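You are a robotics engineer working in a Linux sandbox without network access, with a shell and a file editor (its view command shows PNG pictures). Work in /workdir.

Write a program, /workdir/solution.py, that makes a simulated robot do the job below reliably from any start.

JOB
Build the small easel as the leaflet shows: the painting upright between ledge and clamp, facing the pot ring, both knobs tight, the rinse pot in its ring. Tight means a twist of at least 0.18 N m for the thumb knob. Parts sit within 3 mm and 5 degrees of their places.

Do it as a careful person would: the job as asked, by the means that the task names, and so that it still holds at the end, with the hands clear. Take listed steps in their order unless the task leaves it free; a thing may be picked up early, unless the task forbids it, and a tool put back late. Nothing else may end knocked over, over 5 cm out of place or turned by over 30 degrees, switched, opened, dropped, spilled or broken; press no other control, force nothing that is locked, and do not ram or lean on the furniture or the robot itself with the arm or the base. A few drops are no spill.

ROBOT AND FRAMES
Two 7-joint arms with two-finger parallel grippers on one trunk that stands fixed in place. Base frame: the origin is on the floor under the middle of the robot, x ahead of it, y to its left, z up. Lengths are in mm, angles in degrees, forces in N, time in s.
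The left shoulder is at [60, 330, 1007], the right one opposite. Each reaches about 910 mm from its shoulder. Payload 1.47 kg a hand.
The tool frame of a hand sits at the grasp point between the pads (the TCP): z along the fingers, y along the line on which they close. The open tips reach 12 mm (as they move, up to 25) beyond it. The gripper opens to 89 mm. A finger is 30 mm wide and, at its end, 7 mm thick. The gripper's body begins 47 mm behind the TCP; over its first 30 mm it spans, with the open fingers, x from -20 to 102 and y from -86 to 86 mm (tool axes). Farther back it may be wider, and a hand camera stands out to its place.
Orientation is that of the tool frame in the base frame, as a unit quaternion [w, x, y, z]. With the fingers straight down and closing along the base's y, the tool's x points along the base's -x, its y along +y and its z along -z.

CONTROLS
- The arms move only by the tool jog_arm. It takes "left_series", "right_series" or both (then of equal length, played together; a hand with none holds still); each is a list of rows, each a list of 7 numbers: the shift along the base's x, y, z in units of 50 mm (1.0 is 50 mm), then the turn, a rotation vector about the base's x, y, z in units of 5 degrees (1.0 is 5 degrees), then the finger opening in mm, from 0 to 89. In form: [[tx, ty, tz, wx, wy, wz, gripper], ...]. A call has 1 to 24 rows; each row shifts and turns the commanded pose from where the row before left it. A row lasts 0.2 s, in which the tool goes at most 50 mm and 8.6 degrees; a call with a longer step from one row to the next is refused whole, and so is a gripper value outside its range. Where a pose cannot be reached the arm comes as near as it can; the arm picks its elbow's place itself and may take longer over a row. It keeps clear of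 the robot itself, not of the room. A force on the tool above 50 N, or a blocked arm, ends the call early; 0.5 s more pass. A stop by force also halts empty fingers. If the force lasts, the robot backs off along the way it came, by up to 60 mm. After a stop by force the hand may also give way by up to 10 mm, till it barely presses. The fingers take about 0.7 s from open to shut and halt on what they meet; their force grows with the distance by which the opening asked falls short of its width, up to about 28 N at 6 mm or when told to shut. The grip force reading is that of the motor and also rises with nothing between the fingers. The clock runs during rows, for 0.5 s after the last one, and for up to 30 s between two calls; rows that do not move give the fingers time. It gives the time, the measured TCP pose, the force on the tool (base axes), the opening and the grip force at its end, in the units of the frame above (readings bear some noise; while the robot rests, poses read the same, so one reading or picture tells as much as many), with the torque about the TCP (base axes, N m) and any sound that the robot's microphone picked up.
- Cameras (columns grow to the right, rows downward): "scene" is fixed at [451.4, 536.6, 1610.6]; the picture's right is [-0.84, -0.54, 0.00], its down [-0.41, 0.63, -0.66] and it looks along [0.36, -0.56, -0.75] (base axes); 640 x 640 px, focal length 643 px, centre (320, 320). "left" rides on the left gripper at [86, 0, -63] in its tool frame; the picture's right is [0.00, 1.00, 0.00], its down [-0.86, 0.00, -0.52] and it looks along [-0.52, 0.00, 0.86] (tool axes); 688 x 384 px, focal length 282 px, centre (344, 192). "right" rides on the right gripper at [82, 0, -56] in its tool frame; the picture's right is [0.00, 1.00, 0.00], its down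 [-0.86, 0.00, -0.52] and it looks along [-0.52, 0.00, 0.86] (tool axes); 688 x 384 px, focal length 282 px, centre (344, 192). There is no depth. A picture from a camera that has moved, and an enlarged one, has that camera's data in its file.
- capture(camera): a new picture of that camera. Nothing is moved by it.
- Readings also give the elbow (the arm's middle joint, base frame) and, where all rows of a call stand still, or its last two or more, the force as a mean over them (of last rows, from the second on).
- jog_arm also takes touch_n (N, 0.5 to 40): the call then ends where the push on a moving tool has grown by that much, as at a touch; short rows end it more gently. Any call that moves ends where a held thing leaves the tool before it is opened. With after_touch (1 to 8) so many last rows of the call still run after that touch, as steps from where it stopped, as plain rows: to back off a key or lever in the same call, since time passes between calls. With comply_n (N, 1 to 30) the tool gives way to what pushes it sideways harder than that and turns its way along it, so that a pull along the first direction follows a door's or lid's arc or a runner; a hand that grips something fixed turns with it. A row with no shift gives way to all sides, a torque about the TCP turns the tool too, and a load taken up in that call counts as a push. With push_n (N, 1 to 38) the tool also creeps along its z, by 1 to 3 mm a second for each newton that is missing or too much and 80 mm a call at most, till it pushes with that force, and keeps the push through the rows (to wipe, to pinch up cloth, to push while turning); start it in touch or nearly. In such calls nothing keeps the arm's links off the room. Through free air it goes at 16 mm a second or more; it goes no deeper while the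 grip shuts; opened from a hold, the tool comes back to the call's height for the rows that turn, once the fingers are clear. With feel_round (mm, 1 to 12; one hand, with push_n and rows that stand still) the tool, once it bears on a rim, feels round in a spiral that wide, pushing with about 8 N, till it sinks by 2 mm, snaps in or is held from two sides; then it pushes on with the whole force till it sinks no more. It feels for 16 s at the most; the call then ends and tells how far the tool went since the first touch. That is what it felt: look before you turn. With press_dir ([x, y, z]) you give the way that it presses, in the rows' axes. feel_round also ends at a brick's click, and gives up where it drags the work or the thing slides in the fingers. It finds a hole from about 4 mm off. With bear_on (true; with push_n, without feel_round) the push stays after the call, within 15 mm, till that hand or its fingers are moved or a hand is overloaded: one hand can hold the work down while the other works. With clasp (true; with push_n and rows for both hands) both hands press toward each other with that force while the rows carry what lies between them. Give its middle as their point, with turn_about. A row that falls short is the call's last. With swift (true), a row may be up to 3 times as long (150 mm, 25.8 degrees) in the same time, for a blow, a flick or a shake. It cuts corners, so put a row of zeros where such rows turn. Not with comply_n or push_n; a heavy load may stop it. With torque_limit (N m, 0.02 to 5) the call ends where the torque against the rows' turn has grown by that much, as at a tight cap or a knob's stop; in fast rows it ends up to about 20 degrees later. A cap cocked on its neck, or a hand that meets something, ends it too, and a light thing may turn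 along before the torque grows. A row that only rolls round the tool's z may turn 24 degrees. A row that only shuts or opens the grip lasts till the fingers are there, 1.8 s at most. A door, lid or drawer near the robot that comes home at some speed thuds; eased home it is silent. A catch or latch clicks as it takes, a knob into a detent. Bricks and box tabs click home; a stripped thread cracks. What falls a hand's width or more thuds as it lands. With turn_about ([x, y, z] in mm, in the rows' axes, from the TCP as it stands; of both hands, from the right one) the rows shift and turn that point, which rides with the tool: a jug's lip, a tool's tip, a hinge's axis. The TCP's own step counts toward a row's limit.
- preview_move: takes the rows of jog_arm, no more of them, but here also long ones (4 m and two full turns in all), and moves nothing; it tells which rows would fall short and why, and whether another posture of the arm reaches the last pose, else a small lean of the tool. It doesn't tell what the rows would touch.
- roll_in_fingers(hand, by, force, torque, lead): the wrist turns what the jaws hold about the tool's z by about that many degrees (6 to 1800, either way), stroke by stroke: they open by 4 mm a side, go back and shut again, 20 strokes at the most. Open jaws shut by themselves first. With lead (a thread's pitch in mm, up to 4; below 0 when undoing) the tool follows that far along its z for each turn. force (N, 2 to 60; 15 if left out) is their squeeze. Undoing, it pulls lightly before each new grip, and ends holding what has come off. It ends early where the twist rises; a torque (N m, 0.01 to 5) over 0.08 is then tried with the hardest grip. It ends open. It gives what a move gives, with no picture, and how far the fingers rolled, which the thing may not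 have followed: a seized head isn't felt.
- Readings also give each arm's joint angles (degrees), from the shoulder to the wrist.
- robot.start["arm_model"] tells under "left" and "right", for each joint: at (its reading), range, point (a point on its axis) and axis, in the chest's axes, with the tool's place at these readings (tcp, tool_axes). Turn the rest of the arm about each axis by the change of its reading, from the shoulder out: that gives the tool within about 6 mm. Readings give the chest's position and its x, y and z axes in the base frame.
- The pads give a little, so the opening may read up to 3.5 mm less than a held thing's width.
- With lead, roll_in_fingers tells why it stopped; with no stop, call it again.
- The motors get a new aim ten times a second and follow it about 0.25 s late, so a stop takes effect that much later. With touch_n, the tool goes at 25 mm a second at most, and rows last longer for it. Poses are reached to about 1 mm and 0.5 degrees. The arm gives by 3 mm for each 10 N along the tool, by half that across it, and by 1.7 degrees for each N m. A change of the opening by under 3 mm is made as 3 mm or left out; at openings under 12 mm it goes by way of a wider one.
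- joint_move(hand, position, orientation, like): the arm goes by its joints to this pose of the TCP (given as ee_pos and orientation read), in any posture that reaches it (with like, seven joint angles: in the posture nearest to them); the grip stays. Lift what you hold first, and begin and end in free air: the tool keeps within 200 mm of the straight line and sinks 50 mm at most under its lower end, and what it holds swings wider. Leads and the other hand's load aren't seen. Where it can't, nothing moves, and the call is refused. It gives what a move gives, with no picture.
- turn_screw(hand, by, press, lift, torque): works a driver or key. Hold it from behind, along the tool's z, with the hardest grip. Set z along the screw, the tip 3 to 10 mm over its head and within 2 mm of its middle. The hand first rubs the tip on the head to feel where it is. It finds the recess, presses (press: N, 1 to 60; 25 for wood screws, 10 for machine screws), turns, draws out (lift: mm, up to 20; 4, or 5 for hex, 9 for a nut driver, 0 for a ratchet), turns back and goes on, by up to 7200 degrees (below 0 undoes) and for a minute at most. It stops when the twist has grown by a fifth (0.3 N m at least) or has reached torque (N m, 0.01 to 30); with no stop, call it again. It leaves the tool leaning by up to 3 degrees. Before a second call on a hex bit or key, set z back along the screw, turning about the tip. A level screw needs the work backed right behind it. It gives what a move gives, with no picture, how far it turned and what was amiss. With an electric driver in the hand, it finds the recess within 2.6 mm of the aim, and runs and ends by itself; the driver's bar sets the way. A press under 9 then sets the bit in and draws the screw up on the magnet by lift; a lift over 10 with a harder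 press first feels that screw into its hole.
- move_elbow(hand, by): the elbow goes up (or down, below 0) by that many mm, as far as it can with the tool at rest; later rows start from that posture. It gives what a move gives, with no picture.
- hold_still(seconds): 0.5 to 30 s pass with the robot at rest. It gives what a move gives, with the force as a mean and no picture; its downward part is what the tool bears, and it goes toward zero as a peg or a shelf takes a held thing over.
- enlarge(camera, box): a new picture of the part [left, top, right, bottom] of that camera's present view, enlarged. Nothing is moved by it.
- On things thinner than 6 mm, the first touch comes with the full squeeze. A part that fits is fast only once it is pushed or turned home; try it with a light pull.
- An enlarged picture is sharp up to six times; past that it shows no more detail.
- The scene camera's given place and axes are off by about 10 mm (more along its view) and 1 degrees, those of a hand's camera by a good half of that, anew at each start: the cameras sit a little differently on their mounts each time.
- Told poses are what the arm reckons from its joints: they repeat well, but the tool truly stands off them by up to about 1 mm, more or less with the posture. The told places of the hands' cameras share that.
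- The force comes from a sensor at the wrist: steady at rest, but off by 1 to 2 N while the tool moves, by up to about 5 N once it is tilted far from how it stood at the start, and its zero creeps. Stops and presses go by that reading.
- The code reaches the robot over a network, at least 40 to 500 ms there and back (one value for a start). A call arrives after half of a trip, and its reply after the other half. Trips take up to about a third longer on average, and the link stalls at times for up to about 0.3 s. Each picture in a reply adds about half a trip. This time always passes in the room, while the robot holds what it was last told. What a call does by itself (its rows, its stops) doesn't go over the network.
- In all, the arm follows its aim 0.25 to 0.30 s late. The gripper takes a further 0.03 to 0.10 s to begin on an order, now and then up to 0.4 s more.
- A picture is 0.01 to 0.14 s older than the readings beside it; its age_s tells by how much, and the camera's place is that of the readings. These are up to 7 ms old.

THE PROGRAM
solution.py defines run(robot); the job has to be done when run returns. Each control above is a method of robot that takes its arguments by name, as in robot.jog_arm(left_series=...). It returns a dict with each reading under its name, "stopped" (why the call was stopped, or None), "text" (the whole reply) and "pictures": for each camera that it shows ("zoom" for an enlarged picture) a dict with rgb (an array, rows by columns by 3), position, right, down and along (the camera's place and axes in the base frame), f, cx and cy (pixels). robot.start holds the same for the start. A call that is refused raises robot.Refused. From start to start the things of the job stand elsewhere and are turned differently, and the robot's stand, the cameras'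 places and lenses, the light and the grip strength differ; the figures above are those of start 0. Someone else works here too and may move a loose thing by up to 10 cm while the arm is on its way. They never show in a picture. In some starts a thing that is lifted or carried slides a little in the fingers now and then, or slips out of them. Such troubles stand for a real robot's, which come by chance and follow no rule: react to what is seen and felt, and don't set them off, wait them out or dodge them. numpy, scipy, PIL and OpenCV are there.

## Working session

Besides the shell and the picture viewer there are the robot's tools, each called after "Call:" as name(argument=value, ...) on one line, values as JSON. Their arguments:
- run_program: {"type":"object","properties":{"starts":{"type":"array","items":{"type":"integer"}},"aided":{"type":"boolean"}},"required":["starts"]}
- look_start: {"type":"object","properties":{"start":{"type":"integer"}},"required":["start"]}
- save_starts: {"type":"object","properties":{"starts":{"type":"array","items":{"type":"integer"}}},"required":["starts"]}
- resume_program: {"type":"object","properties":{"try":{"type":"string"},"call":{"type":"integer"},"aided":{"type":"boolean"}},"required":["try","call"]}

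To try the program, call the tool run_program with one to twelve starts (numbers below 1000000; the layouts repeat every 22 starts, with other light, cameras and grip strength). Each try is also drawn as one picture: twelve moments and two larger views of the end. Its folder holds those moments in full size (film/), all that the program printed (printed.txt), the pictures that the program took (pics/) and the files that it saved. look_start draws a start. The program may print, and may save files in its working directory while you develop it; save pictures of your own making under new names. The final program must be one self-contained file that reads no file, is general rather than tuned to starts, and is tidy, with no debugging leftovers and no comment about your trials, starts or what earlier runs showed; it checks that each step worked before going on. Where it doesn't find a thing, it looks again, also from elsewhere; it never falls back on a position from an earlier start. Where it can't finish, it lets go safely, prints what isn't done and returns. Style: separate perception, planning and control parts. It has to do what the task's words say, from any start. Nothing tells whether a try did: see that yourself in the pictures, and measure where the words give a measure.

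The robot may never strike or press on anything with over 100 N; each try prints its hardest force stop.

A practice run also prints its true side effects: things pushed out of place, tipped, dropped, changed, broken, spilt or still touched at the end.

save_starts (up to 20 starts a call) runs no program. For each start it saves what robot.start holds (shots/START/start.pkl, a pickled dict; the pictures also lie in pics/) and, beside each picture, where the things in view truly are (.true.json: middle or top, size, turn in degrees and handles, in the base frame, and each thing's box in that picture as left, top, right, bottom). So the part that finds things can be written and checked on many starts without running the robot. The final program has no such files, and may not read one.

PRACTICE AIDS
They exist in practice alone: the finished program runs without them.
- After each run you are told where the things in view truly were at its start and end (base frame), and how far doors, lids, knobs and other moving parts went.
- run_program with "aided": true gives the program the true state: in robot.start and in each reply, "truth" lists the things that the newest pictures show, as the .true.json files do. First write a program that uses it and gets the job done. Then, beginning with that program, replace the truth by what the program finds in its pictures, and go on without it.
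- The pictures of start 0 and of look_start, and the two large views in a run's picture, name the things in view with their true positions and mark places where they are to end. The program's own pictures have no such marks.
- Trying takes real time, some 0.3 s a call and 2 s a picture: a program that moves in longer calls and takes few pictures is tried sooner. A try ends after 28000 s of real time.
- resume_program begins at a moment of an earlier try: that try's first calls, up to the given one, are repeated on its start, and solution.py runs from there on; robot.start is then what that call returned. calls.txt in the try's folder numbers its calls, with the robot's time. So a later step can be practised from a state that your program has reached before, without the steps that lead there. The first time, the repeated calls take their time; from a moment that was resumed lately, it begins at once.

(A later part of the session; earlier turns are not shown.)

```bash
cd /workdir/dev; cat src/40_planning.py
```

```text
# ======================================================================================
# Planning: grasps, postures and free ways
# ======================================================================================
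Grasp = namedtuple("Grasp", "T width cost")             # T: the tool in the part's frame
Route = namedtuple("Route", "poses postures out cost")  # in to a seat, then out by the shift `out`
Move = namedtuple("Move", "arm thing grasp seat pick place cost hook", defaults=[None])
OPEN_TO_PICK, OPEN_TO_LEAVE = 22., 14.      # the fingers open this much beyond a part's width
LIFT = 55.
AWKWARD = 9.                # a move that costs more is better made in two stages
LEVEL = ("base", "pot")     # these are carried level


class Seat:
    """A pose that a part has or is to get, and the way into it as shifts from that pose."""

    def __init__(self, T, way=(Z * LIFT,), on_table=True, straight=False, guided=0.):
        self.T, self.way, self.on_table = T, list(way), on_table
        self.straight = straight    # the tool has to point along the part's axis
        self.guided = guided        # from this height down, the part runs on a mast or in a socket
        self.up = unit(way[-1])

    def turned(self, S):
        return Seat(self.T @ S, self.way, self.on_table, self.straight, self.guided)

    def shifts(self, spacing=45.):
        return spread(self.way + [np.zeros(3)], spacing)


def seat_for(world, kind, number):
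    """The seat of a part on the easel as it now stands; there are two each for some kinds."""
    base = world.one("base").T
    if kind == "pot":
        return Seat(base @ RING, [Z * 40, Z * 20], False)
    if kind == "mast":
        T = (base @ MAST_FRAME @ shift(MAST_X * (1, -1)[number], 0, -17) @ turn(X, -MAST_PLAY)
             @ shift(z=-16.7))
        return Seat(T, [T[:3, 2] * 62, T[:3, 2] * 41], False, guided=15)
    masts = {mast.place: mast.T for mast in world.all("mast") if mast.mounted}
    feet, marks = (np.array([apply(masts[k], Z * z) for k in (0, 1)])
                   for z in (0, max(HEIGHTS[kind], MAST_WOOD)))
    if kind in ("spacer", "knob"):
        feet, marks = feet[[number]], marks[[number]]
    up = unit(marks.mean(0) - feet.mean(0))
    T = frame(feet.mean(0) + up * HEIGHTS[kind], base[:3, 1], up)
    if kind == "painting":
        return Seat(T @ shift(y=-18), [up * 35 - T[:3, 1] * 25, up * 15], False)
    clear = MAST_TIP + 6 - HEIGHTS[kind]
    return Seat(T, [up * (clear + 16), up * clear], False, kind == "knob",
                MAST_WOOD - 13 - HEIGHTS[kind])


def entry_of(thing, seat):
    """The point to look at when a part is about to go into its seat."""
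    middle = apply(seat.T, thing.shape.middle) + seat.way[-1]
    return middle - seat.up * dict(mast=130, painting=50).get(thing.kind, 15)


def cheapest(moves):
    return min(filter(None, moves), key=lambda move: move.cost, default=None)


def first_of(moves):
    return next(filter(None, moves), None)


def spread(points, spacing):
    """Points along a broken line, its corners included."""
    return np.array([points[0]] + [a + (b - a) * t for a, b in zip(points, points[1:]) for t in
                                   np.linspace(0, 1, int(norm(b - a) / spacing) + 2)[1:]])


def padded(balls):
    """Balls with a margin that grows with their size: the fingers are known best."""
    return balls + np.clip(balls[..., 3:] * .3, 1.5, 12) * [0, 0, 0, 1]


def strain(q):
    """How awkward postures are."""
    beyond = np.maximum(0, np.maximum(EASY_LOW - q, q - EASY_HIGH))
    across = np.maximum(0, q[..., 0] - 55) * (q[..., 1] > -10)     # the elbow is before the chest
    folded = np.maximum(0, 15 - q[..., 5])                          # the wrist is bent backward
    return (((beyond / 13) ** 2).sum(-1) + (across / 20) ** 2 + (folded / 25) ** 2
            + (q[..., 2] / 90) ** 2 + (q[..., 4] / 200) ** 2)


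def stretch_cost(arm, T):
    """A quick guess at the strain of tool poses, from the wrist's distance alone."""
    axis = T[..., :3, 2]
    v = arm.shoulder - T[..., :3, 3] + (LINKS[5, 2] + LINKS[6, 2]) * axis
    far = np.hypot((v * axis).sum(-1), norm(np.cross(v, axis), axis=-1) + LINKS[5, 0])
    cost = (np.maximum(far - 600, 0) / 25) ** 2 + (np.maximum(330 - far, 0) / 40) ** 2
    return np.where(far < 646, cost, np.inf)


def grasps_of(shape, arm, grips=None):
    """The ways to hold a part, rated by how much of the pads bears and how far from its middle."""
    grasps = []
    for axis, width, points in grips or shape.grips:
        tip = finger_tip(width)
        around = frame((0, 0, 0), Z if abs(axis[2]) < .9 else X, axis)
        aims = [around[:3, :3] @ heading(angle) for angle in np.arange(0, 360, 7.5)]
        T = np.array([frame((0, 0, 0), side * axis, aim) for aim in aims for side in (-1, 1)])
        T = np.concatenate([moved(T, point - (tip - depth) * T[:, :3, 2])
                            for point in points for depth in (-11, -8, -4, 0, 4, 8, 13)])
        pads = np.array([(x, 0, tip - z, 0) for x in np.arange(-14, 15, 2)
                         for z in np.arange(1, 32, 2)], float)
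        spots = carried(T, pads)[..., :3]
        bears = box_distances(spots, shape.boxes).min(-1) < 0
        count = np.maximum(bears.sum(1), 1)
        lever = norm((spots * bears[..., None]).sum(1) / count[:, None] - shape.middle, axis=1)
        aside = (pads[:, 0] * bears).sum(1) / count
        cost = (1 + (lever / 70) ** 2) * 100 / count + (aside / 8) ** 2
        if shape.round:     # the pads have to bear across the part's axis
            inner = (np.abs(pads[:, 0]) < 11) & (pads[:, 2] < tip - 4)
            count *= (bears & inner & (norm(spots[..., :2], axis=-1) < 1.5)).any(1)
        body = arm.hand_balls(width)
        free = clearance(carried(T, padded(body[body[:, 2] < tip - 45])), shape.boxes) > 0
        grasps += [Grasp(T[k], width, cost[k]) for k in np.flatnonzero(free & (count >= 28))]
    return grasps


class Planner:
    """Works out where the arms can go in the world as it is believed to be."""

    def __init__(self, world):
        self.world = world
        self.known_grasps = {}
        self.refused = {hand: [] for hand in HANDS}     # postures, each with the other arm's
        self.missed = []                                # tool poses at which a grip failed
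        self.chance = np.random.default_rng(0)

    def grasps(self, thing):
        if thing.kind not in self.known_grasps:
            self.known_grasps[thing.kind] = grasps_of(thing.shape, self.world.arms["left"])
        return self.known_grasps[thing.kind]

    def bar(self, arm, q):
        self.refused[arm.name].append(np.r_[q, self.world.arms[OTHER[arm.name]].q])

    def barred(self, arm, q):
        """Which of the postures q (..., 7) the robot has refused with the other arm as it is."""
        refused = np.reshape(self.refused[arm.name], (-1, 14))
        still = np.abs(refused[:, 7:] - self.world.arms[OTHER[arm.name]].q).max(1) < 12
        return (np.abs(q[..., None, :] - refused[still, :7]).max(-1) < 12).any(-1)

    def ways_out(self, seat, T):
        """Shifts by which open hands at the poses T might leave a seat."""
        up = np.broadcast_to(seat.up, T[..., :3, 2].shape)
        if seat.on_table:
            return [up * LIFT]
        back = -T[..., :3, 2]
        aside = back - up * (back * up).sum(-1, keepdims=True)
        return [back * 60, unit(unit(aside) + .5 * up) * 65]

    def rate_hands(self, arm, thing, seat, grasps):
        """For each grasp, a guess at the cost of the hand at a seat, and its best way out."""
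        others = self.world.boxes(without=[thing])
        everything = others + thing.boxes(seat.T)
        T = seat.T @ np.array([grasp.T for grasp in grasps])
        widths = np.array([grasp.width for grasp in grasps])
        shifts = seat.shifts(25.)
        cost = stretch_cost(arm, moved(T[:, None], shifts[[0, -1]])).max(1)
        misses = sum((norm(T[:, :3, 3] - M[:3, 3], axis=1) < 12) & (T[:, :3, 2] @ M[:3, 2] > .97)
                     for M in self.missed) * seat.on_table
        cost = np.where((T[:, 2, 2] > .3) | (misses > 1), np.inf, cost + 2 * misses)
        if seat.straight:   # turned so that the wrist has half a turn of screwing before it
            away = unit(seat.T[:3, 3] - arm.shoulder)
            cost[(T[:, :3, 2] @ seat.T[:3, 2] > -.999) | (T[:, :3, 1] @ away < .5)] = np.inf
        outs = np.zeros((len(T), 3))
        for width in set(widths):
            shut = padded(arm.hand_balls(width))
            opened = padded(arm.hand_balls(width + (OPEN_TO_PICK if seat.on_table else OPEN_TO_LEAVE)))
            left = np.flatnonzero(np.isfinite(cost) & (widths == width))
            room = np.full(len(T), 99.)
            for balls, v, boxes in [(shut, shifts[-1], others), (opened, shifts[-1], everything)] + [
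                    (shut, v, others) for v in shifts[:-1]]:
                if len(left):
                    room[left] = np.minimum(room[left], clearance(carried(moved(T[left], v), balls), boxes))
                    cost[left[room[left] < 0]] = np.inf
                    left = left[room[left] >= 0]
            best = np.full(len(left), -np.inf)
            for out in self.ways_out(seat, T[left]) if len(left) else []:
                gaps = [clearance(carried(moved(T[left], out * t), opened), everything)
                        for t in (.2, .45, .7, 1)]
                usable = (np.min(gaps, 0) >= 0) & np.isfinite(stretch_cost(arm, moved(T[left], out)))
                better = usable & (gaps[-1] > best)
                best[better], outs[left[better]] = gaps[-1][better], out[better]
            cost[left] += np.where(best > 4, .5 / (1 + room[left]), np.inf)
        return cost, outs

    def chain(self, arm, poses, near=None):
        """The best postures along tool poses, and their cost; None where there are none."""
        def worth(q):
            return strain(q) + (0 if near is None else (np.abs(q - near).max(-1) / 160) ** 2)
        q = arm.inverse(poses[0])
        q = q[~self.barred(arm, q)]
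        q = q[np.argsort(worth(q))[:60:5]]
        if not len(q):
            return None
        chains, fine = [], np.ones(len(q), bool)
        for T in poses:
            q, arrived = arm.follow(q, T)
            fine &= arrived & ((q > JOINT_LOW + 4) & (q < JOINT_HIGH - 4)).all(1) & (q[:, 3] > 27)
            if not fine.any():
                return None
            chains.append(q)
        chains = np.stack(chains, 1)[fine]
        room = clearance(padded(arm.link_balls(chains))[..., 3:, :], self.world.boxes()).min(1)
        cost = worth(chains[:, 0]) / 2 + strain(chains).max(1) / 2 + 8 / (4 + np.maximum(room, 0))
        cost[(room < 0) | (chains[:, 0, 3] > 150) | (chains[:, 0, 5] > 120)] = np.inf
        return (chains[cost.argmin()], cost.min()) if np.isfinite(cost.min()) else None

    def route(self, arm, seat, G, out, near=None):
        """The postures for going into a seat, with the tool at G in the part's frame, and out."""
        poses = moved(seat.T @ G, np.vstack([seat.shifts(), out / 2, out]))
        found = self.chain(arm, poses, near)
        return found and Route(poses, found[0], out, found[1])

    def options(self, arm, thing, seat, grasps):
        """Every (cost, grasp, way out) that suits the hand at a seat, best first."""
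        cost, outs = self.rate_hands(arm, thing, seat, grasps)
        return sorted(((cost[k] + grasps[k].cost, grasps[k], outs[k])
                       for k in np.flatnonzero(np.isfinite(cost))), key=lambda option: option[0])

    def direct_move(self, thing, seat, origin=None, grasps=None, turns=None, enough=8):
        """The best way to bring a part into a seat with one grasp, or None."""
        origin, pairs = origin or Seat(thing.T), []
        for arm in self.world.arms.values():
            picks = self.options(arm, thing, origin, grasps or self.grasps(thing))[:400]
            for S in (turns or thing.shape.same) if picks else []:
                goal = seat.turned(S)
                cost, outs = self.rate_hands(arm, thing, goal, [pick[1] for pick in picks])
                pairs += [(picks[k][0] + cost[k], arm, picks[k][1], goal, picks[k][2], outs[k])
                          for k in np.flatnonzero(np.isfinite(cost))]
        moves, tried = [], []
        for guess, arm, grasp, goal, up, out in sorted(pairs, key=lambda pair: pair[0]):
            ends = np.r_[(origin.T @ grasp.T)[:3, :3].ravel(), (goal.T @ grasp.T)[:3, :3].ravel(),
                         grasp.T[:3, 3] / 150, arm.sense]
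            if tried and norm(np.array(tried) - ends, axis=1).min() < .2:
                continue
            tried.append(ends)
            pick = self.route(arm, origin, grasp.T, up)
            place = pick and self.route(arm, goal, grasp.T, out, near=pick.postures[-1])
            if place:
                halfway = arm.forward((pick.postures[-1] + place.postures[0]) / 2)[0]
                swerve = apart(halfway, blend(pick.poses[-1], place.poses[0], .5))[1]
                cost = guess + pick.cost + place.cost + (swerve / (15 if thing.kind in LEVEL else 70)) ** 2
                moves.append(Move(arm, thing, grasp, goal, pick, place, cost))
            if len(moves) >= enough or len(tried) >= 60:
                break
        return cheapest(moves)

    def adjusting(self, thing, seat):
        """The move that takes hold of a mounted part and sets it right in its seat, or None."""
        lifted = [seat.up * 3]
        return self.direct_move(thing, Seat(seat.T, lifted, False, seat.straight),
                                Seat(thing.T, lifted, False), turns=[np.eye(4)])

    def nudging(self, spot, way, slants):
        """An arm and its route for touching a spot with its shut fingers, or None.

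        The tip moves along `way`, and the tool slants from that by one of the given angles.
        """
        side, boxes, options = frame((0, 0, 0), Z, way), self.world.boxes(), []
        T = np.array([side @ turn(heading(azimuth), slant) @ turn(Z, roll) for slant in slants
                      for azimuth in range(0, 360 if slant else 1, 30) for roll in range(0, 360, 15)])
        T = T[T[:, 2, 2] < 0]
        for arm in self.world.arms.values():
            balls = arm.hand_balls(0)
            tips = carried(T, balls[balls[:, 3] < 4])
            tips = tips[..., :3] + tips[..., 3:] * way
            ahead = tips @ way
            leading = (ahead > ahead.max(1, keepdims=True) - .1)[..., None]
            on = moved(T, spot - (tips * leading).sum(1) / leading.sum(1))
            poses = moved(on[:, None], np.outer((-35, 0), way))
            room = clearance(carried(poses, padded(balls[balls[:, 3] > 4])), boxes).min(1)
            cost = stretch_cost(arm, poses).max(1) + 6 / np.maximum(room, 1e-3)
            for k in np.argsort(cost)[:30]:
                found = cost[k] < 20 and self.chain(arm, poses[k], near=arm.q)
                if found:
                    options.append((arm, Route(poses[k], found[0], -35 * way, cost[k] + found[1])))
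        return min(options, key=lambda option: option[1].cost, default=None)

    def placing(self, arm, seat):
        """The move that brings what an arm holds into a seat, or None."""
        grasp = Grasp(inv(arm.in_hand), arm.gap, 0.)
        for cost, _, out in self.options(arm, arm.held, seat, [grasp]):
            place = self.route(arm, seat, grasp.T, out, near=arm.q)
            return place and Move(arm, arm.held, grasp, seat, None, place, cost + place.cost)
        return None

    def spare_places(self, thing, most=30):
        """Poses on free parts of the table, those in easy reach of both arms and off its edge first."""
        shape, boxes = thing.shape, self.world.boxes(without=[thing])[1:]
        spots = grid((self.world.table_edge + 50, -520), (800, 340), 20)
        reach = np.max([norm(spots - arm.shoulder, axis=1) for arm in self.world.arms.values()], 0)
        rests = shape.rests[ANY_WAY if shape.rest_like(thing.T) and thing.kind != "painting" else USUAL_WAY]
        places = []
        for spot in spots[np.argsort(reach + 1.6 * np.maximum(0, self.world.table_edge + 110 - spots[:, 0]))]:
            T = (pose(spot) @ turn(Z, self.chance.uniform(0, 360))
                 @ rests[self.chance.integers(len(rests)) * (len(places) % 2)])
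            balls = carried(T, shape.balls)
            if (balls[:, 0].min() > self.world.table_edge + 25 and clearance(balls, boxes) > 30
                    and all(sum(apart(T, other)) > 50 for other in places)):
                places.append(T)
                if len(places) == most:
                    break
        return places

    def relay(self, thing, seat, limit=np.inf):
        """A move to a place from which a part can be brought to its seat at a cost within the limit."""
        def uprightness(T):
            return max((T @ S)[2, :3] @ thing.shape.rests[0][2, :3] for S in thing.shape.same)
        righting = None
        for T in self.spare_places(thing):
            first = self.direct_move(thing, Seat(T), enough=3)
            second = first and self.direct_move(thing, seat, Seat(T), enough=3)
            if second and max(first.cost, second.cost) < limit:
                return first
            if first and uprightness(T) > uprightness(thing.T) + .5:
                righting = righting or first
        return righting

    def clearing(self, thing):
        """A move that takes a close neighbour of a part to a free place, or None."""
        balls = carried(thing.T, thing.shape.balls)
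        for other in self.world.standing(without=[thing]):
            if (not other.mounted and other.kind not in ("painting", "stand", "leaflet")
                    and clearance(balls, other.boxes()) < 25):
                move = first_of(self.direct_move(other, Seat(T), enough=3) for T in self.spare_places(other))
                if move:
                    return move
        return None

    def putting_down(self, arm):
        """A move that sets down what an arm holds on a free part of the table, or None."""
        places = self.spare_places(arm.held, 120)
        for drop, T, S in itertools.product((0, 5, 12), places, arm.held.shape.same):
            move = self.placing(arm, Seat(moved(T @ S, Z * drop)))
            if move:
                return move._replace(seat=Seat(T @ S))
        return None

    def towing(self, base):
        """A move that drags the base by its ring toward the robot, or None."""
        boxes = self.world.boxes(without=[base])[1:]
        grasps = grasps_of(base.shape, self.world.arms["left"], RING_GRIPS)
        goals = [moved(base.T, (-60, y, 0)) for y in (0, 10, -10, 20, -20)]
        goal = max(goals, key=lambda T: min(clearance(carried(T, base.shape.balls), boxes), 15))
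        return self.direct_move(base, Seat(goal), grasps=grasps)

    def hook(self, move, front, tilt):
        """The route on which the far finger tips the painting forward into a move's grasp."""
        arm, T, G = move.arm, move.thing.T, move.grasp.T
        others, best = self.world.boxes(without=[move.thing]), None
        dip = 130 - apply(G, [(x, 0, finger_tip(50)) for x in (-16, 16)])[:, 2].min()
        corner = shift(0, -front * 8.5, 130)
        for pitch, gap in itertools.product(tilt + np.arange(0, 36, 6), (44, 56, 68, 80)):
            start = (T @ corner @ turn(X, -front * pitch) @ inv(corner)
                     @ moved(G, (0, front * (gap / 2 - 11), dip - 17)))
            poses = [moved(start, Z * z) for z in (LIFT, 25, 10)]
            poses = np.array(poses + [blend(start, move.pick.poses[-3], t) for t in np.linspace(0, 1, 5)]
                             + list(move.pick.poses[-2:]))
            hand = carried(poses, arm.hand_balls(gap))
            if clearance(hand[:4], move.thing.boxes()).min() > 1.5 and clearance(hand, others).min() > 10:
                found = self.chain(arm, poses, near=move.pick.postures[0])
                if found and (not best or found[1] + pitch / 30 + gap / 60 < best[0].cost):
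                    best = Route(poses, found[0], move.pick.out, found[1] + pitch / 30 + gap / 60), gap
        return best

    def tilting_move(self, painting, seat):
        """The move for a painting that is out of reach till it is tipped forward with its stand."""
        to_robot = self.world.arms["right"].shoulder - painting.middle
        front = np.sign(to_robot @ painting.T[:3, 1])
        pivot, moves = shift(0, front * 35, -STAND_FOOT), []
        for tilt in range(6, 33, 4):
            T = painting.T @ pivot @ turn(X, -front * tilt) @ inv(pivot)
            move = self.direct_move(painting, seat, Seat(T, [T[:3, 2] * LIFT]), enough=4)
            hook = move and self.hook(move, front, tilt)
            if hook:
                cost = move.cost - move.pick.cost + hook[0].cost + tilt / 8
                moves.append(move._replace(pick=hook[0], hook=hook[1], cost=cost))
        return cheapest(moves)

    def next_move(self, things, seat):
        """The best move that brings one of the things into the seat, or else nearer to that."""
        def best(plan, *limit):
            return cheapest(plan(thing, seat, *limit) for thing in things)
        move = best(self.direct_move)
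        if things[0].kind == "painting":
            move = move or best(self.tilting_move)
        elif move and move.cost > AWKWARD:
            move = best(self.relay, AWKWARD - 3) or move
        move = move or best(self.relay) or first_of(map(self.clearing, things))
        if not move:
            raise Trouble(f"the {things[0].kind} cannot be reached")
        return move
```

```bash
cd /workdir/dev; cat src/45_ways.py; sed -n 183,225p src/10_parts.py; cat dbg.py rp.py t42.py t43.py
```

```text
    def room(self, arm, q):
        """The least gap that an arm and its load have in the postures q (n, 7)."""
        hand = carried(arm.forward(q)[0], arm.load_balls())
        balls = np.concatenate([arm.link_balls(q)[:, 3:], hand], 1)
        other = self.world.arms[OTHER[arm.name]].balls()
        return np.minimum(clearance(balls, self.world.boxes()),
                          gap_between(balls[:, balls[0, :, 3] > 7], other[other[:, 3] > 7]) - 15)

    def via_postures(self, arm, ends, extra):
        """Postures to pass through: round both ends, along the tool's straight line, and by chance."""
        found = []
        for q in ends:
            T = arm.forward(q)[0]
            inward = unit((arm.shoulder - T[:3, 3]) * [1, 1, 0])
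            for v in (Z, Z + inward, inward + Z / 3, -T[:3, 2]):
                at = np.array([q])
                for distance in (40, 80, 130, 190, 260):
                    at, arrived = arm.follow(at, moved(T, unit(v) * distance))
                    if not arrived[0]:
                        break
                    found.append(at[0])
            found += [q + np.array([0, -lift, 0, bend, 0, wrist, 0])
                      for lift in (15, 30, 45) for bend in (-10, 15) for wrist in (0, lift - bend)]
        mix = self.chance.uniform(0, 1, (extra, 1)) + self.chance.normal(0, .25, (extra, 7))
        found += list(ends[0] + (ends[1] - ends[0]) * mix + self.chance.normal(0, 16, (extra, 7))
                      + [0, -8, 0, 0, 0, 0, 0])
        A, B = arm.forward(np.array(ends))[0]
        marks = [(t, Z * lift) for t in (.2, .35, .5, .65, .8) for lift in (10, 50, 110, 190)]
        marks += [(t, self.chance.uniform((-200, -200, 0), (100, 200, 0)) + Z * self.chance.exponential(90))
                  for t in self.chance.uniform(0, 1, extra)]
        for t, aside in marks:
            q = arm.inverse(moved(blend(A, B, t), aside))
            found += list(q[np.argsort(norm(q - ends[0] - (ends[1] - ends[0]) * t, axis=1))[:1]])
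        q = np.array(found)
        q = q[((q > JOINT_LOW + 5) & (q < JOINT_HIGH - 5)).all(1) & (q[:, 5] < 118)
              & (q[:, 3] > 32) & (q[:, 3] < 150) & ~self.barred(arm, q)]
        return q[self.room(arm, q) > 15]

    def leg_cost(self, arm, a, b, margin):
        """What a straight move in the joints costs beyond its length; infinite if it is not free."""
        for spacing in (9, 1.5):
            t = np.linspace(0, 1, int(np.abs(b - a).max() / spacing) + 3)[:, None]
            q = a + (b - a) * t
            T = arm.forward(q)[0]
            p, room = T[:, :3, 3], self.room(arm, q)
            wanted = np.minimum(margin, np.minimum(room[0] - 2 + .15 * norm(p - p[0], axis=1),
                                                   room[-1] - 2 + .15 * norm(p - p[-1], axis=1)))
            if ((room < wanted).any() or p[:, 2].min() < min(p[0, 2], p[-1, 2]) - 40
                    or norm(p - p[0] - (p[-1] - p[0]) * t, axis=1).max() > 180
                    or self.barred(arm, q[np.abs(q - a).max(1) > 15]).any()):
                return np.inf
        cost = 2 * max(0, 30 - np.percentile(room, 30))
        if arm.held:    # should it slip, it is to land on the table, and from no great height
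            load = (T @ arm.in_hand @ np.r_[arm.held.shape.middle, 1])[:, :3]
            outside = np.maximum(0, self.world.table_edge + 60 + (load[:, 2] - TABLE_Z) / 6 - load[:, 0])
            cost += outside.mean() * np.abs(b - a).max() / 15 + outside.max() / 2
            cost += .5 * max(0, load[:, 2].max() - max(load[0, 2], load[-1, 2]))
            cost += 3 * max(0, 10 - q[:, 5].min())
            if arm.held.kind in LEVEL:
                cost += 300 * max(0, .9 - (T @ arm.in_hand)[:, 2, 2].min())
        return cost

    def way(self, arm, goal):
        """Postures that lead from where the arm is to the goal by free straight moves, or None."""
        for extra, margin in ((20, 22), (60, 18), (160, 12)):
            q = np.vstack([arm.q, goal, self.via_postures(arm, [arm.q, goal], extra)])
            weights = 45 + norm((q[:, None] - q) * [1, 1, .8, .8, .5, .5, .3], axis=-1)
            checked = np.eye(len(q), dtype=bool)
            while True:
                spent = (checked.sum() - len(q)) / (2 * (250 + 5 * extra))
                guessed = np.where(checked, weights, weights * (1 + 3 * spent) if spent < 1 else np.inf)
                before = dijkstra(np.where(np.isfinite(guessed), guessed, 0), indices=0,
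                                  return_predecessors=True)[1]
                if before[1] < 0:
                    break
                nodes = [1]
                while nodes[0]:
                    nodes.insert(0, before[nodes[0]])
                legs = [(i, j) for i, j in zip(nodes, nodes[1:]) if not checked[i, j]]
                if not legs:
                    return q[nodes[1:]]
                for i, j in legs:
                    weights[i, j] = weights[j, i] = weights[i, j] + self.leg_cost(arm, q[i], q[j], margin)
                    checked[i, j] = checked[j, i] = True
        return None

    def escape(self, arm):
        """The shift that best takes a hand away from what is close round it, or None if it is free."""
        boxes, balls, back = self.world.boxes(), arm.load_balls(), -arm.T[:3, 2]
        if clearance(carried(arm.T, balls), boxes) > 15:
            return None

        def worth(v):
            poses = moved(arm.T, np.outer((.2, .45, .7, 1), v))
            gaps = clearance(carried(poses, balls), boxes)
            return gaps[-1] + 10 * np.minimum(gaps, 0).sum() - min(stretch_cost(arm, poses[-1]), 200)
        return max(60 * unit([back, back + Z, Z, unit(back * [1, 1, 0]) + Z / 2]), key=worth)

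    def aiming(self, arm, target, toward, distance, roll=0., dip=20.):
        """The tool pose whose camera sees the target from that side, `dip` off the tool's axis."""
        z = -unit(toward)
        up = Z if abs(z[2]) < .97 else unit((target - arm.shoulder) * [1, 1, 0])
        R = (frame((0, 0, 0), np.cross(z, up), z) @ turn(Z, roll) @ turn(Y, dip))[:3, :3]
        return pose(target - z * distance - R @ arm.lens[:3, 3], R)

    def route_balls(self, arm, route, gap=FULL_GAP):
        """Balls that cover an arm all along a route."""
        balls = np.concatenate([arm.link_balls(route.postures),
                                carried(route.poses, arm.hand_balls(gap))], 1).reshape(-1, 4)
        return balls[balls[:, 3] > 7]

    def lookout(self, arm, target, worth, distances=(300,), avoid=None, elevations=(20, 35, 50, 70)):
        """The best posture from which the arm's camera sees the target.

        `worth` rates a camera pose; the arm keeps off the balls `avoid`.
        """
        poses = np.array([self.aiming(arm, target, heading(azimuth) + Z * np.tan(np.radians(elevation)),
                                      distance, roll, dip)
                          for azimuth in range(0, 360, 20) for elevation in elevations
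                          for distance in distances
                          for roll, dip in ((0, 25), (-50, 25), (50, 25), (0, 10))])
        cost, hand = stretch_cost(arm, poses), arm.load_balls()
        poses, cost = poses[cost < 2], cost[cost < 2]
        balls = carried(poses, hand[hand[:, 3] > 7])
        free = clearance(balls, self.world.boxes()) > 40
        if avoid is not None:
            free &= gap_between(balls, avoid) > 45
        rated = sorted(((c / 2 - worth(T @ arm.lens), k) for k, (T, c) in enumerate(zip(poses, cost))
                        if free[k]))
        best = (np.inf, None)
        for guess, k in rated[:60]:
            if guess > best[0] - .2:
                break
            found = self.chain(arm, [poses[k]], near=arm.q)
            if found and guess + found[1] / 2 < best[0]:
                links = arm.link_balls(found[0][0])
                if avoid is None or gap_between(links, avoid) > 35:
                    best = (guess + found[1] / 2, found[0][0])
        return best[1]

    def watching(self, move):
        """The posture in which the other arm best sees a move's end and is out of its way; or None."""
        arm, seat = move.arm, move.seat
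        target, T = entry_of(move.thing, seat), move.place.poses[0]
        hand = np.vstack([carried(T, arm.hand_balls(move.grasp.width)),
                          arm.link_balls(move.place.postures[0])])
        boxes = self.world.solids(without=[move.thing])
        points = target + np.array(list(itertools.product((-25, 0, 25), repeat=3)))
        own = unit(apply(T @ arm.lens, (0, 0, 0)) - target)

        def worth(C):
            v = unit(C[:3, 3] - target)
            return (4 * (1 - hidden(points, C[:3, 3], boxes, hand).mean())
                    + 1.5 * norm(np.cross(v, own)) - 1.5 * abs(v[2] - .45))
        avoid = np.vstack([self.route_balls(arm, move.place), arm.balls()]
                          + ([self.route_balls(arm, move.pick)] if move.pick else [])
                          + ([np.r_[apply(T, Z * -95), 115]] if seat.straight else []))
        return self.lookout(self.world.arms[OTHER[arm.name]], target, worth, (280, 350), avoid)

    def working_places(self, base):
        """Free places for the base, best first, from which both arms reach all along the masts."""
        others = [thing for thing in self.world.things if thing is not base]
        boxes = [b for thing in others for b in thing.boxes()]
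        handles = np.array([np.r_[thing.middle, 8 if thing.shape.radius > 60 else 20]
                            for thing in others if not thing.mounted])
        rim = apply(shift(z=8), [(x, y, 0) for x in np.linspace(-120, 120, 25) for y in (-92, 92)]
                    + [(x, y, 0) for x in (-120, -60, 0, 60, 120) for y in np.linspace(-92, 92, 19)])
        rated = []
        for x, y, yaw in itertools.product(range(575, 636, 10), range(-140, -39, 6), range(0, 31, 5)):
            T = shift(x, y, TABLE_Z) @ turn(Z, yaw)
            edge = apply(T, rim)
            room = box_distances(edge, boxes).min()
            elbow_room = (box_distances(handles[:, :3], base.boxes(T)).min(1) - handles[:, 3]).min()
            overhang = self.world.table_edge - edge[:, 0].min()
            far_knob = T @ MAST_FRAME @ shift(MAST_X, 4, MAST_TIP + 25) @ turn(X, 179)
            cost = (3 * min(stretch_cost(arm, far_knob) for arm in self.world.arms.values())
                    + ((x - 600) / 15) ** 2 + ((y + 75) / 25) ** 2 + ((yaw - 23) / 8) ** 2
                    + (max(0, 16 - room) / 4) ** 2 + (max(0, 36 - elbow_room) / 5) ** 2
                    + (max(0, overhang - 10) / 12) ** 2)
            if room > 6 and np.isfinite(cost):
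                rated.append((cost, T))
        return [T for _, T in sorted(rated, key=lambda place: place[0])]


def clamp_shape():
    s = Shape()
    s.add_box((-80, -32.7, 0), (80, 17.8, 20), "green", skip=lambda m: m[2] < 1 and abs(m[0]) > 70)
    for side in (-1, 1):
        s.add_rectangle((side * MAST_X, 0, 20), 18, 18, spacing=2.5)
        s.add_rectangle((side * MAST_X, 0, 6), 18, 18, -1, spacing=2.5)
        s.add_edge((side * 80, -28.7, 6), (side * 80, 13.8, 6), X * side, -Z)
    for y, side in ((-28.7, 1), (13.8, -1)):
        s.add_edge((-80, y, 0), (80, y, 0), Y * side, -Z)
    s.solids = [box((-80, -32.7, 6), (80, 17.8, 20)), box((-80, -32.7, 0), (80, -28.7, 6)),
                box((-80, 13.8, 0), (80, 17.8, 6))]
    s.grips = [(Y, 51, [np.array([x, -7.5, 12]) for x in (0, -20, 20)])]
    return s.finish(np.eye(4), turn(X, 180), turn(X, 90), turn(X, -90))


def rail_shape():
    s = Shape()
    s.add_box((-80, -13, 0), (80, 13, 14), "dark", spacing=5)
    for side, (z, up) in itertools.product((-1, 1), ((0, -1), (14, 1))):
        s.add_circle(np.array([side * MAST_X, 0, z]), 5, up, n=10)
    points = [np.array([x, 0, 7]) for x in (0, -20, 20)]
    s.grips = [(Y, 26, points), (Z, 14, points)]
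    s.same = spins(2) + [T @ shift(z=14) @ turn(X, 180) for T in spins(2)]
    return s.finish(np.eye(4), turn(X, 90))


def painting_shape(thickness=17.):
    s, half = Shape(), thickness / 2
    s.add_box((-90, -half, 0), (90, half, 130), None)
    s.add_skin([(x, 0, 130) for x in range(-80, 81, 20)], Z, "white")
    for side in (-1, 1):
        s.add_skin([(side * 90, 0, z) for z in (30, 70, 110)], X * side, "white")
    for side, paint in ((-1, "red"), (1, "linen")):
        s.add_skin([(x, side * half, z) for x in range(-45, 46, 18) for z in (114, 124)], Y * side, paint)
    s.grips = [(Y, 17, [np.array([x, 0, 118]) for x in (0, -25, 25, -50, 50, -72, 72)])]
    return s.finish(np.eye(4), turn(X, -90), turn(X, 90))


def stand_shape():
    s = Shape()
    s.add_box((-60, -35, 0), (60, 35, 8), "dark")


# ---------------- dev wrapper ----------------
import pickle, os, time, traceback, builtins
np.set_printoptions(precision=1, suppress=True, linewidth=200)
KIND={'easel base':'base','easel mast':'mast','spacer block':'spacer','canvas ledge':'ledge','balloon painting':'painting','canvas clamp':'clamp','head rail':'rail','rinse pot':'pot','thumb knob':'knob','canvas stand':'stand'}
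OPT={}
def flat_truth(tr):
    if isinstance(tr,dict):
        if 'things' in tr: return tr['things']
        return [t for v in tr.values() for t in flat_truth(v)]
    return list(tr or [])
class Rec:
    def __init__(s,robot,n=0):
        s.r=robot; s.start=robot.start; s.Refused=robot.Refused; s.n=n; s.log=open('log.txt','w'); s.f=open('rec.pkl','wb'); s.truth=[]; s.t=0
        s.keep('start',{},robot.start)
    def keep(s,name,k,r):
        d={a:b for a,b in r.items() if a!='pictures'}; d['pictures']={c:{a:(b if a!='rgb' else np.shape(b)) for a,b in p.items()} for c,p in (r.get('pictures') or {}).items()}
        pickle.dump(('call',s.n,name,k,d),s.f); s.f.flush()
        if r.get('pictures') and r.get('truth'):
            new=flat_truth(r['truth']); s.truth=[(s.n,t) for t in new]+[(n,t) for n,t in s.truth if n>s.n-3]
    def say(s,*a): builtins.print(*a,file=s.log); s.log.flush()
    def __getattr__(s,name):
        def call(**k):
            if name=='roll_in_fingers' and OPT.get('skip_roll'): return {'stopped':'skipped twist','text':'','fingers rolled':2200}
            try: r=getattr(s.r,name)(**k)
            except s.Refused as e: s.say('  REFUSED',name,np.array(k.get('like',0)),np.array(k.get('position',0)),str(e)[:200]); raise
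            s.n+=1; s.keep(name,k,r); s.t=r.get('time',s.t)
            h=k.get('hand') or ('left' if 'left_series' in k else 'right')
            a={a:(b if not a.endswith('series') else (len(b),np.round(np.sum(b,0)*[50,50,50,5,5,5,1/len(b)],1).tolist())) for a,b in k.items() if a not in('like','orientation','position','press_dir')}
            if name in('capture','enlarge'): s.say(' ',s.n,name,k['camera']); return r
            extra=[l[:260] for l in r['text'].split('\n') if not l.startswith(('left_','right_','time','chest','stopped')) and 'joints allow' not in l and l.strip()][:4]
            s.say(' ',s.n,name[:5],h[0],*[b if x.endswith('series') else f'{x}={b}' for x,b in a.items() if x!='hand'],np.array(k['like']).round() if 'like' in k else '','dq%.0f'%np.abs(np.array(k['like'])-r[h+'_joint angles']).max() if 'like' in k else '','t=%.0f'%s.t,'p',r.get(h+'_ee_pos'),'F',r.get(h+'_wrist_force'),'g',r.get(h+'_finger_gap'),('STOP '+r['stopped'][:110]) if r['stopped'] else '',extra or '')
            return r
        return call
def state_of(j):
    w=j.world
    return dict(arms={h:{k:(v if k!='held' else None) for k,v in a.__dict__.items()} for h,a in w.arms.items()},things=[(t.kind,t.T.copy(),t.place) for t in w.things],
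        held={h:(w.things.index(a.held) if a.held in w.things else None) for h,a in w.arms.items()},world={k:v for k,v in w.__dict__.items() if k not in('arms','things')},gaps=dict(j.control.asked_gap),tight=set(j.tight),used=j.eyes.used,
        first={c:{**p,'rgb':np.shape(p['rgb'])} for c,p in j.eyes.first_pictures.items()})
def job_from(st,robot):
    w=World({}); w.__dict__.update(st['world'])
    for h,d in st['arms'].items():
        a=Arm.__new__(Arm); a.__dict__.update(d); w.arms[h]=a
    for k,T,p in st['things']:
        t=Thing(k,T.copy()); t.place=p; w.things.append(t)
    for h,i in st['held'].items(): w.arms[h].held=None if i is None else w.things[i]
    c=Control.__new__(Control); c.robot=robot; c.world=w; c.planner=Planner(w); c.asked_gap=dict(st['gaps'])
    e=Eyes.__new__(Eyes); e.control,e.world,e.planner,e.used=c,w,c.planner,st['used']; e.base_lost=False; e.first_pictures={k:{**p,'rgb':np.zeros(p['rgb'],np.uint8)} for k,p in st['first'].items()}
    j=Job.__new__(Job); j.control,j.world,j.planner,j.eyes=c,w,c.planner,e; j.tight=set(st.get('tight',()))
    return j
def versus(R,t):
    ts=[x for n,x in R.truth if KIND.get(x['name'])==t.kind]
    if not ts: return '%s %s'%(t.kind,t.middle)
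    x=min(ts,key=lambda x:norm(np.array(x['centre'])-t.middle)); k=2 if t.kind=='mast' and abs(t.T[2,2])<.5 else 0
    return '%s %s err %s yaw %.1f/%s tilt %.1f/%s'%(t.kind,t.middle,t.middle-x['centre'],yaw_of(t.T[:,k])-90*(k==2),x['yaw'],np.degrees(np.arccos(min(1,abs(t.T[2,2])))),x.get('tilt'))
def instrument(j,R):
    global print, fit
    def print(*a): builtins.print(*a); R.say('!!',*a,traceback.format_exc() if isinstance(a[-1],Exception) and not isinstance(a[-1],Trouble) else '')
    plain=fit; last=[]
    def fit(views,models,*a,**k):
        plain(views,models,*a,**k); last[:]=models
    def enc(a):
        return ('things',[j.world.things.index(x) for x in a]) if isinstance(a,list) else ('arm',a.name) if isinstance(a,Arm) else ('thing',j.world.things.index(a)) if isinstance(a,Thing) and a in j.world.things else ('val',a)
    def wrap(obj,name,after=None,snap=True):
        f=getattr(obj,name)
        def g(*a,**k):
            if snap: pickle.dump(('state',R.n,name,[enc(x) for x in a],state_of(j)),R.f); R.f.flush()
            t=time.process_time()
            if name in('mount','place_base','recover','find_missing','adjust'): R.say('==',name,*[x for x in a],'call',R.n,'t=%.0f'%R.t)
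            r=f(*a,**k)
            if after: R.say('#',name,after(r,*a),'cpu %.1f'%(time.process_time()-t))
            return r
        setattr(obj,name,g)
    sup=lambda: ' '.join('%s:%.2f/%d'%(m.thing.kind[:3],m.support,m.seen) for m in last)
    W=j.world
    offs=lambda: ' '.join('%s%s'%(t.kind[:3],j.offset(t)) for t in W.things if t.mounted and t.kind in('painting','clamp'))
    tr=lambda: ' '.join(versus(R,t) for t in W.things if t.mounted and t.kind in('painting','clamp'))
    wrap(j.eyes,'survey',lambda r:'edge %s '%W.table_edge+' '.join('%s %s'%(c,step_between(np.eye(4),E)) for c,E in W.lens_errors.items())+''.join('\n#    %s'%versus(R,t) for t in W.things))
    wrap(j.eyes,'find_missing',lambda r,*a:W.missing())
    wrap(j.eyes,'before_pick',lambda r,arm,t:versus(R,t))
    wrap(j.eyes,'before_placing',lambda r,arm,p:versus(R,arm.held)+' | '+sup())
    wrap(j.eyes,'after_placing',lambda r,arm,t:'%s %s | %s | %d %s'%(r,versus(R,t),sup(),0,offs()))
    wrap(j.eyes,'between_fingers',lambda r,arm,t:'%s %s'%(r,sup()))
    wrap(j.eyes,'find_on_easel',lambda r,k,n:'%s %s %s'%(k,n,W.seated(k,n) and versus(R,W.seated(k,n))))
    wrap(j.eyes,'inspect',lambda r,a:'%s | %s | %s\n#    %s'%([t.kind for t in r],sup(),offs(),tr()))
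    wrap(j,'nudge',lambda r,*a:a[1:],False); wrap(j,'work_down',lambda r,*a:a[2],False)
    wrap(j.eyes,'find_stud',lambda r,t,v:versus(R,t),False)
    wrap(j,'adjust',lambda r,t:t.kind); wrap(j,'feel_for_stud',lambda r,*a:r,False); wrap(j,'tighten',lambda r,*a:r,False); wrap(j,'start_thread',lambda r,*a:r,False)
    wrap(j,'mount'); wrap(j,'place_base',lambda r:'%s %s'%(r,versus(R,W.one('base')))); wrap(j,'recover')
    wrap(j,'lower',lambda r,arm,seat,*a:'height %.1f lateral %s'%(r,apply(inv(seat.T),arm.held.T[:3,3])[:2]),False)
    wrap(j.planner,'next_move',lambda m,*a:'%s %s cost %.1f table %s hook %s toolz %s -> %s'%(m.arm.name,m.thing.middle,m.cost,m.seat.on_table,m.hook,m.pick.poses[0][:3,2].round(2).tolist(),m.place.poses[0][:3,2].round(2).tolist()),False)
def run(robot):
    if 'resume' in OPT:
        n,st=pickle.load(open(OPT['resume'],'rb')); R=Rec(robot,n); j=job_from(st,R); j.control.note(robot.start); j.eyes.survey=lambda: None
    else: R=Rec(robot); j=Job(R)
    instrument(j,R)
    try: (OPT.get('main') or Job.run)(j)
    except Exception:
        R.say(traceback.format_exc()); builtins.print(traceback.format_exc()[-500:])
    import resource; R.say('END t=%.0f cpu %.0f mem %d'%(R.t,time.process_time(),resource.getrusage(0).ru_maxrss//1024))
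# replay of recorded tries
import sys,glob,pickle,numpy as np,cv2,time
sys.path.insert(0,'/workdir/dev')
exec(open('/workdir/dev/sol.py').read()+open('/workdir/dev/dbg.py').read())
def load(run):
    d=glob.glob(f'/workdir/runs/{run}')[0]; f=open(d+'/rec.pkl','rb'); calls={}; states=[]
    while True:
        try: x=pickle.load(f)
        except Exception: break
        if x[0]=='call': calls[x[1]]=x[2:]
        else: states.append(x[1:])
    files=sorted(glob.glob(d+'/pics/*.png')); later=[p for p in files if not p.split('/')[-1].startswith('000')]
    need=[(n,c) for n in sorted(calls) if n>min(calls) for c in calls[n][2]['pictures']]
    later=later[-len(need):] if len(later)>len(need) and min(calls)>0 else later
    paths=dict(zip(need,later)); paths.update({(0,c):f'{d}/pics/000_{c}.png' for c in('scene','left','right')})
    return calls,states,paths
class Replay:
    class Refused(Exception): pass
    def __init__(s,rec,n): s.calls,_,s.paths=rec; s.n=n; s.truth=[]; s.start=s.reply(n) if n==0 else s.calls[n][2]
    def reply(s,n):
        r=dict(s.calls[n][2]); r['pictures']={c:{**p,'rgb':cv2.imread(s.paths[n,c])[...,::-1]} for c,p in r['pictures'].items()}
        if r['pictures'] and r.get('truth'): s.truth=[(n,t) for t in flat_truth(r['truth'])]+[(k,t) for k,t in s.truth if k>n-3]
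        return r
    def __getattr__(s,name):
        def call(**k):
            s.n+=1; assert s.calls[s.n][0]==name,(s.n,s.calls[s.n][0],name); return s.reply(s.n)
        return call
def at(rec,name,n):
    """job, robot and arguments at the entry of a recorded method"""
    n,_,args,st=min((x for x in rec[1] if x[1]==name),key=lambda x:abs(x[0]-n))
    R=Replay(rec,n); j=job_from(pickle.loads(pickle.dumps(st)),R)
    return j,R,[j.world.arms[v] if k=='arm' else j.world.things[v] if k=='thing' else [j.world.things[i] for i in v] if k=='things' else v for k,v in args]
def spy(j):
    views=[]; w,c=j.eyes.whole,j.eyes.close_up
    def keep(f):
        def g(*a):
            v=f(*a)
            if v not in views: views.append(v)
            return v
        return g
    j.eyes.whole,j.eyes.close_up=keep(w),keep(c); return views
def draw(v,things,scale=1):
    im=cv2.resize(v.rgb.astype(np.uint8),None,fx=scale,fy=scale,interpolation=cv2.INTER_CUBIC)
    for t in things:
        scr=[b for o in things if o is not t for b in solids_of(o.shape,o.T)]
        seen=in_sight(v,t.shape,t.T,scr)
        for u in v.project(outline(t.shape.edges[seen],t.T,v.T[:3,3])[0])[0]:
            u=(u+.5)*scale; cv2.circle(im,(int(u[0]),int(u[1])),1,(0,255,0),-1)
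    return im
def montage(ims,n,path,size=None):
    if size: ims=[cv2.resize(i,(int(i.shape[1]*size/i.shape[0]),size),interpolation=cv2.INTER_AREA) for i in ims]
    rows=[np.hstack([np.pad(i,((0,max(x.shape[0] for x in ims[k:k+n])-i.shape[0]),(0,0),(0,0))) for i in ims[k:k+n]]) for k in range(0,len(ims),n)]
    W=max(r.shape[1] for r in rows); cv2.imwrite(path,np.vstack([np.pad(r,((0,0),(0,W-r.shape[1]),(0,0))) for r in rows])[...,::-1])
def pics(rec,ns,path='/tmp/a.png',n=3,size=384): montage([cv2.imread(p)[...,::-1] for (k,c),p in rec[2].items() if k in ns],n,path,size)
def save_state(rec,name,n,path='/workdir/dev/st.pkl'):
    n,_,args,st=min((x for x in rec[1] if x[1]==name),key=lambda x:abs(x[0]-n)); pickle.dump((n,st),open(path,'wb')); return n
# full bundle over a try: lens + optional joint offsets / focal scale, with static parts free
import rp,sys
from rp import *
from scipy.optimize import least_squares
def observations(run,upto=330):
    rec=load(run); out=[]
    R=Replay(rec,0); j=Job(R); e=j.eyes; W=j.world
    first=[e.whole(c,p) for c,p in e.first_pictures.items()]
    states=sorted(rec[1],key=lambda x:x[0]); st0=[x for x in states if x[1]=='place_base'][0]
    start=[(k,T) for k,T,p in st0[3]['things'] if k not in('leaflet','stand')]
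    while R.n<min(upto,max(rec[0])):
        name,k,_=rec[0][R.n+1]
        if name!='capture' or (k['camera']=='scene' and R.n>5): j.control.call(name); continue
        v=e.whole(k['camera'])
        nxt=([x for x in states if x[0]>=max(R.n,st0[0])] or states[-1:])[0][3]
        idx=[i for i,(k,T) in enumerate(start) if (k!='base' or R.n<=st0[0]+3) and any(k==k2 and p in(None,0) and apart(T,T2)[0]<8 for k2,T2,p in nxt['things'])]
        ts=[Thing(*start[i]) for i in idx]
        scr=[b for k2,T2,p in nxt['things'] if not any(apart(t.T,T2)[0]<8 for t in ts) for b in solids_of(SHAPES[k2],T2)]
        v.first=v.told@st0[3]['world']['lens_errors'][v.camera]
        fr=Freedom(4,4,4,.6,.6,.6); v.links=[(fr,v.first)]
        if not ts: continue
        ms=[on_table(t,.7,.3) for t in ts]; fit([v],ms,scr,reaches=(8,6,4,3,2,1.5,1,1))
        rows=[]
        for i,m in zip(idx,ms):
            if m.seen<15 or m.support<.7: continue
            oth=scr+[b for o in ms if o is not m for b in solids_of(o.shape,o.T)]
            seen=in_sight(v,m.shape,m.T,oth); P,Tn,_=outline(m.shape.edges[seen],m.T,v.T[:3,3]); ac,off,cl=find_edges(v,P,Tn,1); px,d=v.project(P)
            ok=(cl>.7)&(np.abs(off)<1.2); rows.append(np.c_[np.full(len(P),i),apply(inv(m.T),P),ac,((px-v.centre)*ac).sum(1)+off][ok])
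        if rows and sum(map(len,rows))>40:
            out.append(dict(n=R.n,cam=v.camera,told=v.told,f=v.f,rows=np.vstack(rows),q=W.arms[v.camera].q.copy() if v.camera in HANDS else None,tool=W.arms[v.camera].T.copy() if v.camera in HANDS else None))
    return out,start,st0[3]['world']['lens_errors'],W.arms,st0[0]
if __name__=='__main__':
    for run in sys.argv[1:]: pickle.dump(observations(run),open(f'/tmp/obs_{run}.pkl','wb'))
import sys
from rp import *
from scipy.optimize import least_squares
np.set_printoptions(precision=2)
CAM=['left','right','scene']
def solve(data,use,sel=lambda o:True,sig=.15):
    obs,start,L,arms,n0=data; obs=[o for o in obs if sel(o)]
    P=len(start); sizes=np.r_[np.tile([10,10,20,1.2,1.2,1.2],3),np.tile([3,3,.3,.2,.2,3],P),[sig if 'q' in use else 1e-4]*14,[.01 if 'f' in use else 1e-6]*3,[.02 if 'k' in use else 1e-6]*3,[3 if 'c' in use else 1e-4]*6]
    def unpack(p): return p[:18].reshape(3,6),p[18:18+6*P].reshape(P,6),p[18+6*P:32+6*P].reshape(2,7),p[-12:-9],p[-9:-6],p[-6:].reshape(3,2)
    def view_res(o,E,Ts,dq,df,k,cc):
        c=CAM.index(o['cam']); C=o['told']
        if c<2: a=arms[o['cam']]; F=a.forward(np.array([o['q']+dq[c],o['q']]))[0]; C=F[0]@inv(F[1])@C
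        C=C@twist(E[c]); r=o['rows']; T=Ts[r[:,0].astype(int)]; X3=(T[:,:3,:3]@r[:,1:4,None])[...,0]+T[:,:3,3]
        l=(X3-C[:3,3])@C[:3,:3]; u=l[:,:2]/l[:,2:]; u=u*(1+df[c]+k[c]*(u*u).sum(1,keepdims=True))*o['f']+cc[c]
        return (u*r[:,4:6]).sum(1)-r[:,6]
    def parts(B): return np.array([pose(apply(T,SHAPES[kk].middle))@twist(b)@inv(pose(apply(T,SHAPES[kk].middle)))@T for (kk,T),b in zip(start,B)])
    def res(z):
        E,B,*rest=unpack(z*sizes); Ts=parts(B)
        return np.r_[np.concatenate([view_res(o,E,Ts,*rest) for o in obs])/.4/2.4,z]
    z=np.zeros(len(sizes)); z[:18]=np.concatenate([step_between(np.eye(4),L[c]) for c in CAM])/sizes[:18]
    s=least_squares(res,z,max_nfev=8); E,B,*rest=unpack(s.x*sizes); Ts=parts(B)
    rms={c:np.sqrt(np.mean(np.concatenate([view_res(o,E,Ts,*rest) for o in obs if o['cam']==c])**2)) for c in CAM}
    return s.cost,rms,E,rest
if __name__=='__main__':
  for run in sys.argv[1:]:
    data=pickle.load(open(f'/tmp/obs_{run}.pkl','rb')); print(run,len(data[0]),'views')
    for use in ('','fkc','q','qfkc'):
        cost,rms,E,rest=solve(data,use)
        print('  %-5s cost %.0f'%(use,cost),{c:round(float(r),2) for c,r in rms.items()},'L',E[0],'R',E[1])
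        if 'q' in use: print('        dq',rest[0][0],rest[0][1])
        if 'f' in use: print('        f%',rest[1]*100,'k%',rest[2]*100,'c',rest[3].ravel())
```

```bash
cd /workdir/dev; export OMP_NUM_THREADS=1 OPENBLAS_NUM_THREADS=1; ls ../runs | tail -50 | tr '\n' ' '; ls /tmp/obs_*; cat build.sh ed.py t40.py; df -h /workdir | tail -1; free -m
```

```text
014_start13 014_start7 015_start0 016_start0 017_start0 018_start1 018_start12 018_start3 018_start5 019_start12 020_start12 021_start20 021_start21 021_start23 021_start25 022_start26 022_start37 022_start42 022_start43 023_start22 023_start27 023_start28 023_start33 024_start46 024_start52 024_start55 024_start58 025_start50 025_start51 025_start53 025_start54 025_start57 025_start60 025_start61 025_start62 026_start50 027_start50 028_start50 029_start63 029_start64 029_start65 029_start66 029_start67 029_start68 029_start69 029_start70 029_start71 029_start72 029_start73 029_start74 /tmp/obs_029_start66.pkl
/tmp/obs_029_start67.pkl
#!/bin/bash
# usage: build.sh [extra files appended]  -> ../solution.py and ./sol.py (importable, no extras)
cd /workdir/dev; cat src/*.py > sol.py; cat src/*.py "$@" > ../solution.py; python3 -m py_compile ../solution.py && wc -l ../solution.py
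def sub(f,a,b,n=1):
    s=open('/workdir/dev/'+('src/'+f if f[0].isdigit() else f)).read(); assert s.count(a)>=1,(f,a); assert n==0 or s.count(a)==n,(f,a,s.count(a)); open('/workdir/dev/'+('src/'+f if f[0].isdigit() else f),'w').write(s.replace(a,b))
def between(f,a,b,new):
    p='/workdir/dev/'+('src/'+f if f[0].isdigit() else f); s=open(p).read(); i=s.index(a); k=s.index(b,i) if b else len(s); open(p,'w').write(s[:i]+new+s[k:])
import rp,sys
from rp import *
rec=load(sys.argv[1])
R=Replay(rec,0); j=Job(R); e=j.eyes; W=j.world
# views straight from the recording
def views_upto(n1):
    out=[]
    while R.n<n1:
        name,k,_=rec[0][R.n+1]
        if name=='capture': out.append(e.whole(k['camera'])); out[-1].n=R.n
        else: j.control.call(name)
    return out
first=[e.whole(c,p) for c,p in e.first_pictures.items()]
nb=min(x[0] for x in rec[1] if x[1]=='place_base')
vs=views_upto(nb)
st=[x for x in rec[1] if x[1]=='place_base'][0][3]
print([ (v.n,v.camera) for v in vs])
pickle.dump((vs,st),open('/tmp/v.pkl','wb'))
W.things=[Thing(k,T) for k,T,p in st['things']]
for v in vs: v.first=v.told@st['world']['lens_errors'][v.camera]
parts=[t for t in W.things if t.kind not in('leaflet','stand')]
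for v in vs:
    ms=[on_table(t,.01,.01) for t in parts]; fit([v],ms,reaches=(1,))
    s0=sum(m.support*m.seen for m in ms)/sum(m.seen for m in ms)
    fr=Freedom(10,10,20,1.2,1.2,1.2); v.links=[(fr,v.first)]
    ms=[on_table(t,.01,.01) for t in parts]; fit([v],ms,reaches=(6,4,3,2,1.5,1,1))
    print(v.n,v.camera,'%.2f -> %.2f'%(s0,sum(m.support*m.seen for m in ms)/sum(m.seen for m in ms)),sum(m.seen for m in ms),fr.x,'q',rec[0][v.n-1][2].get(v.camera+'_joint angles')); v.links=[]
montage([draw(v,parts) for v in vs if v.camera=='left'],2,'/tmp/a.png',384)
/dev/vda        252G  4.9G   77G   6% /
               total        used        free      shared  buff/cache   available
Mem:            3984         333        3333          13         547        3651
Swap:              0           0           0
```

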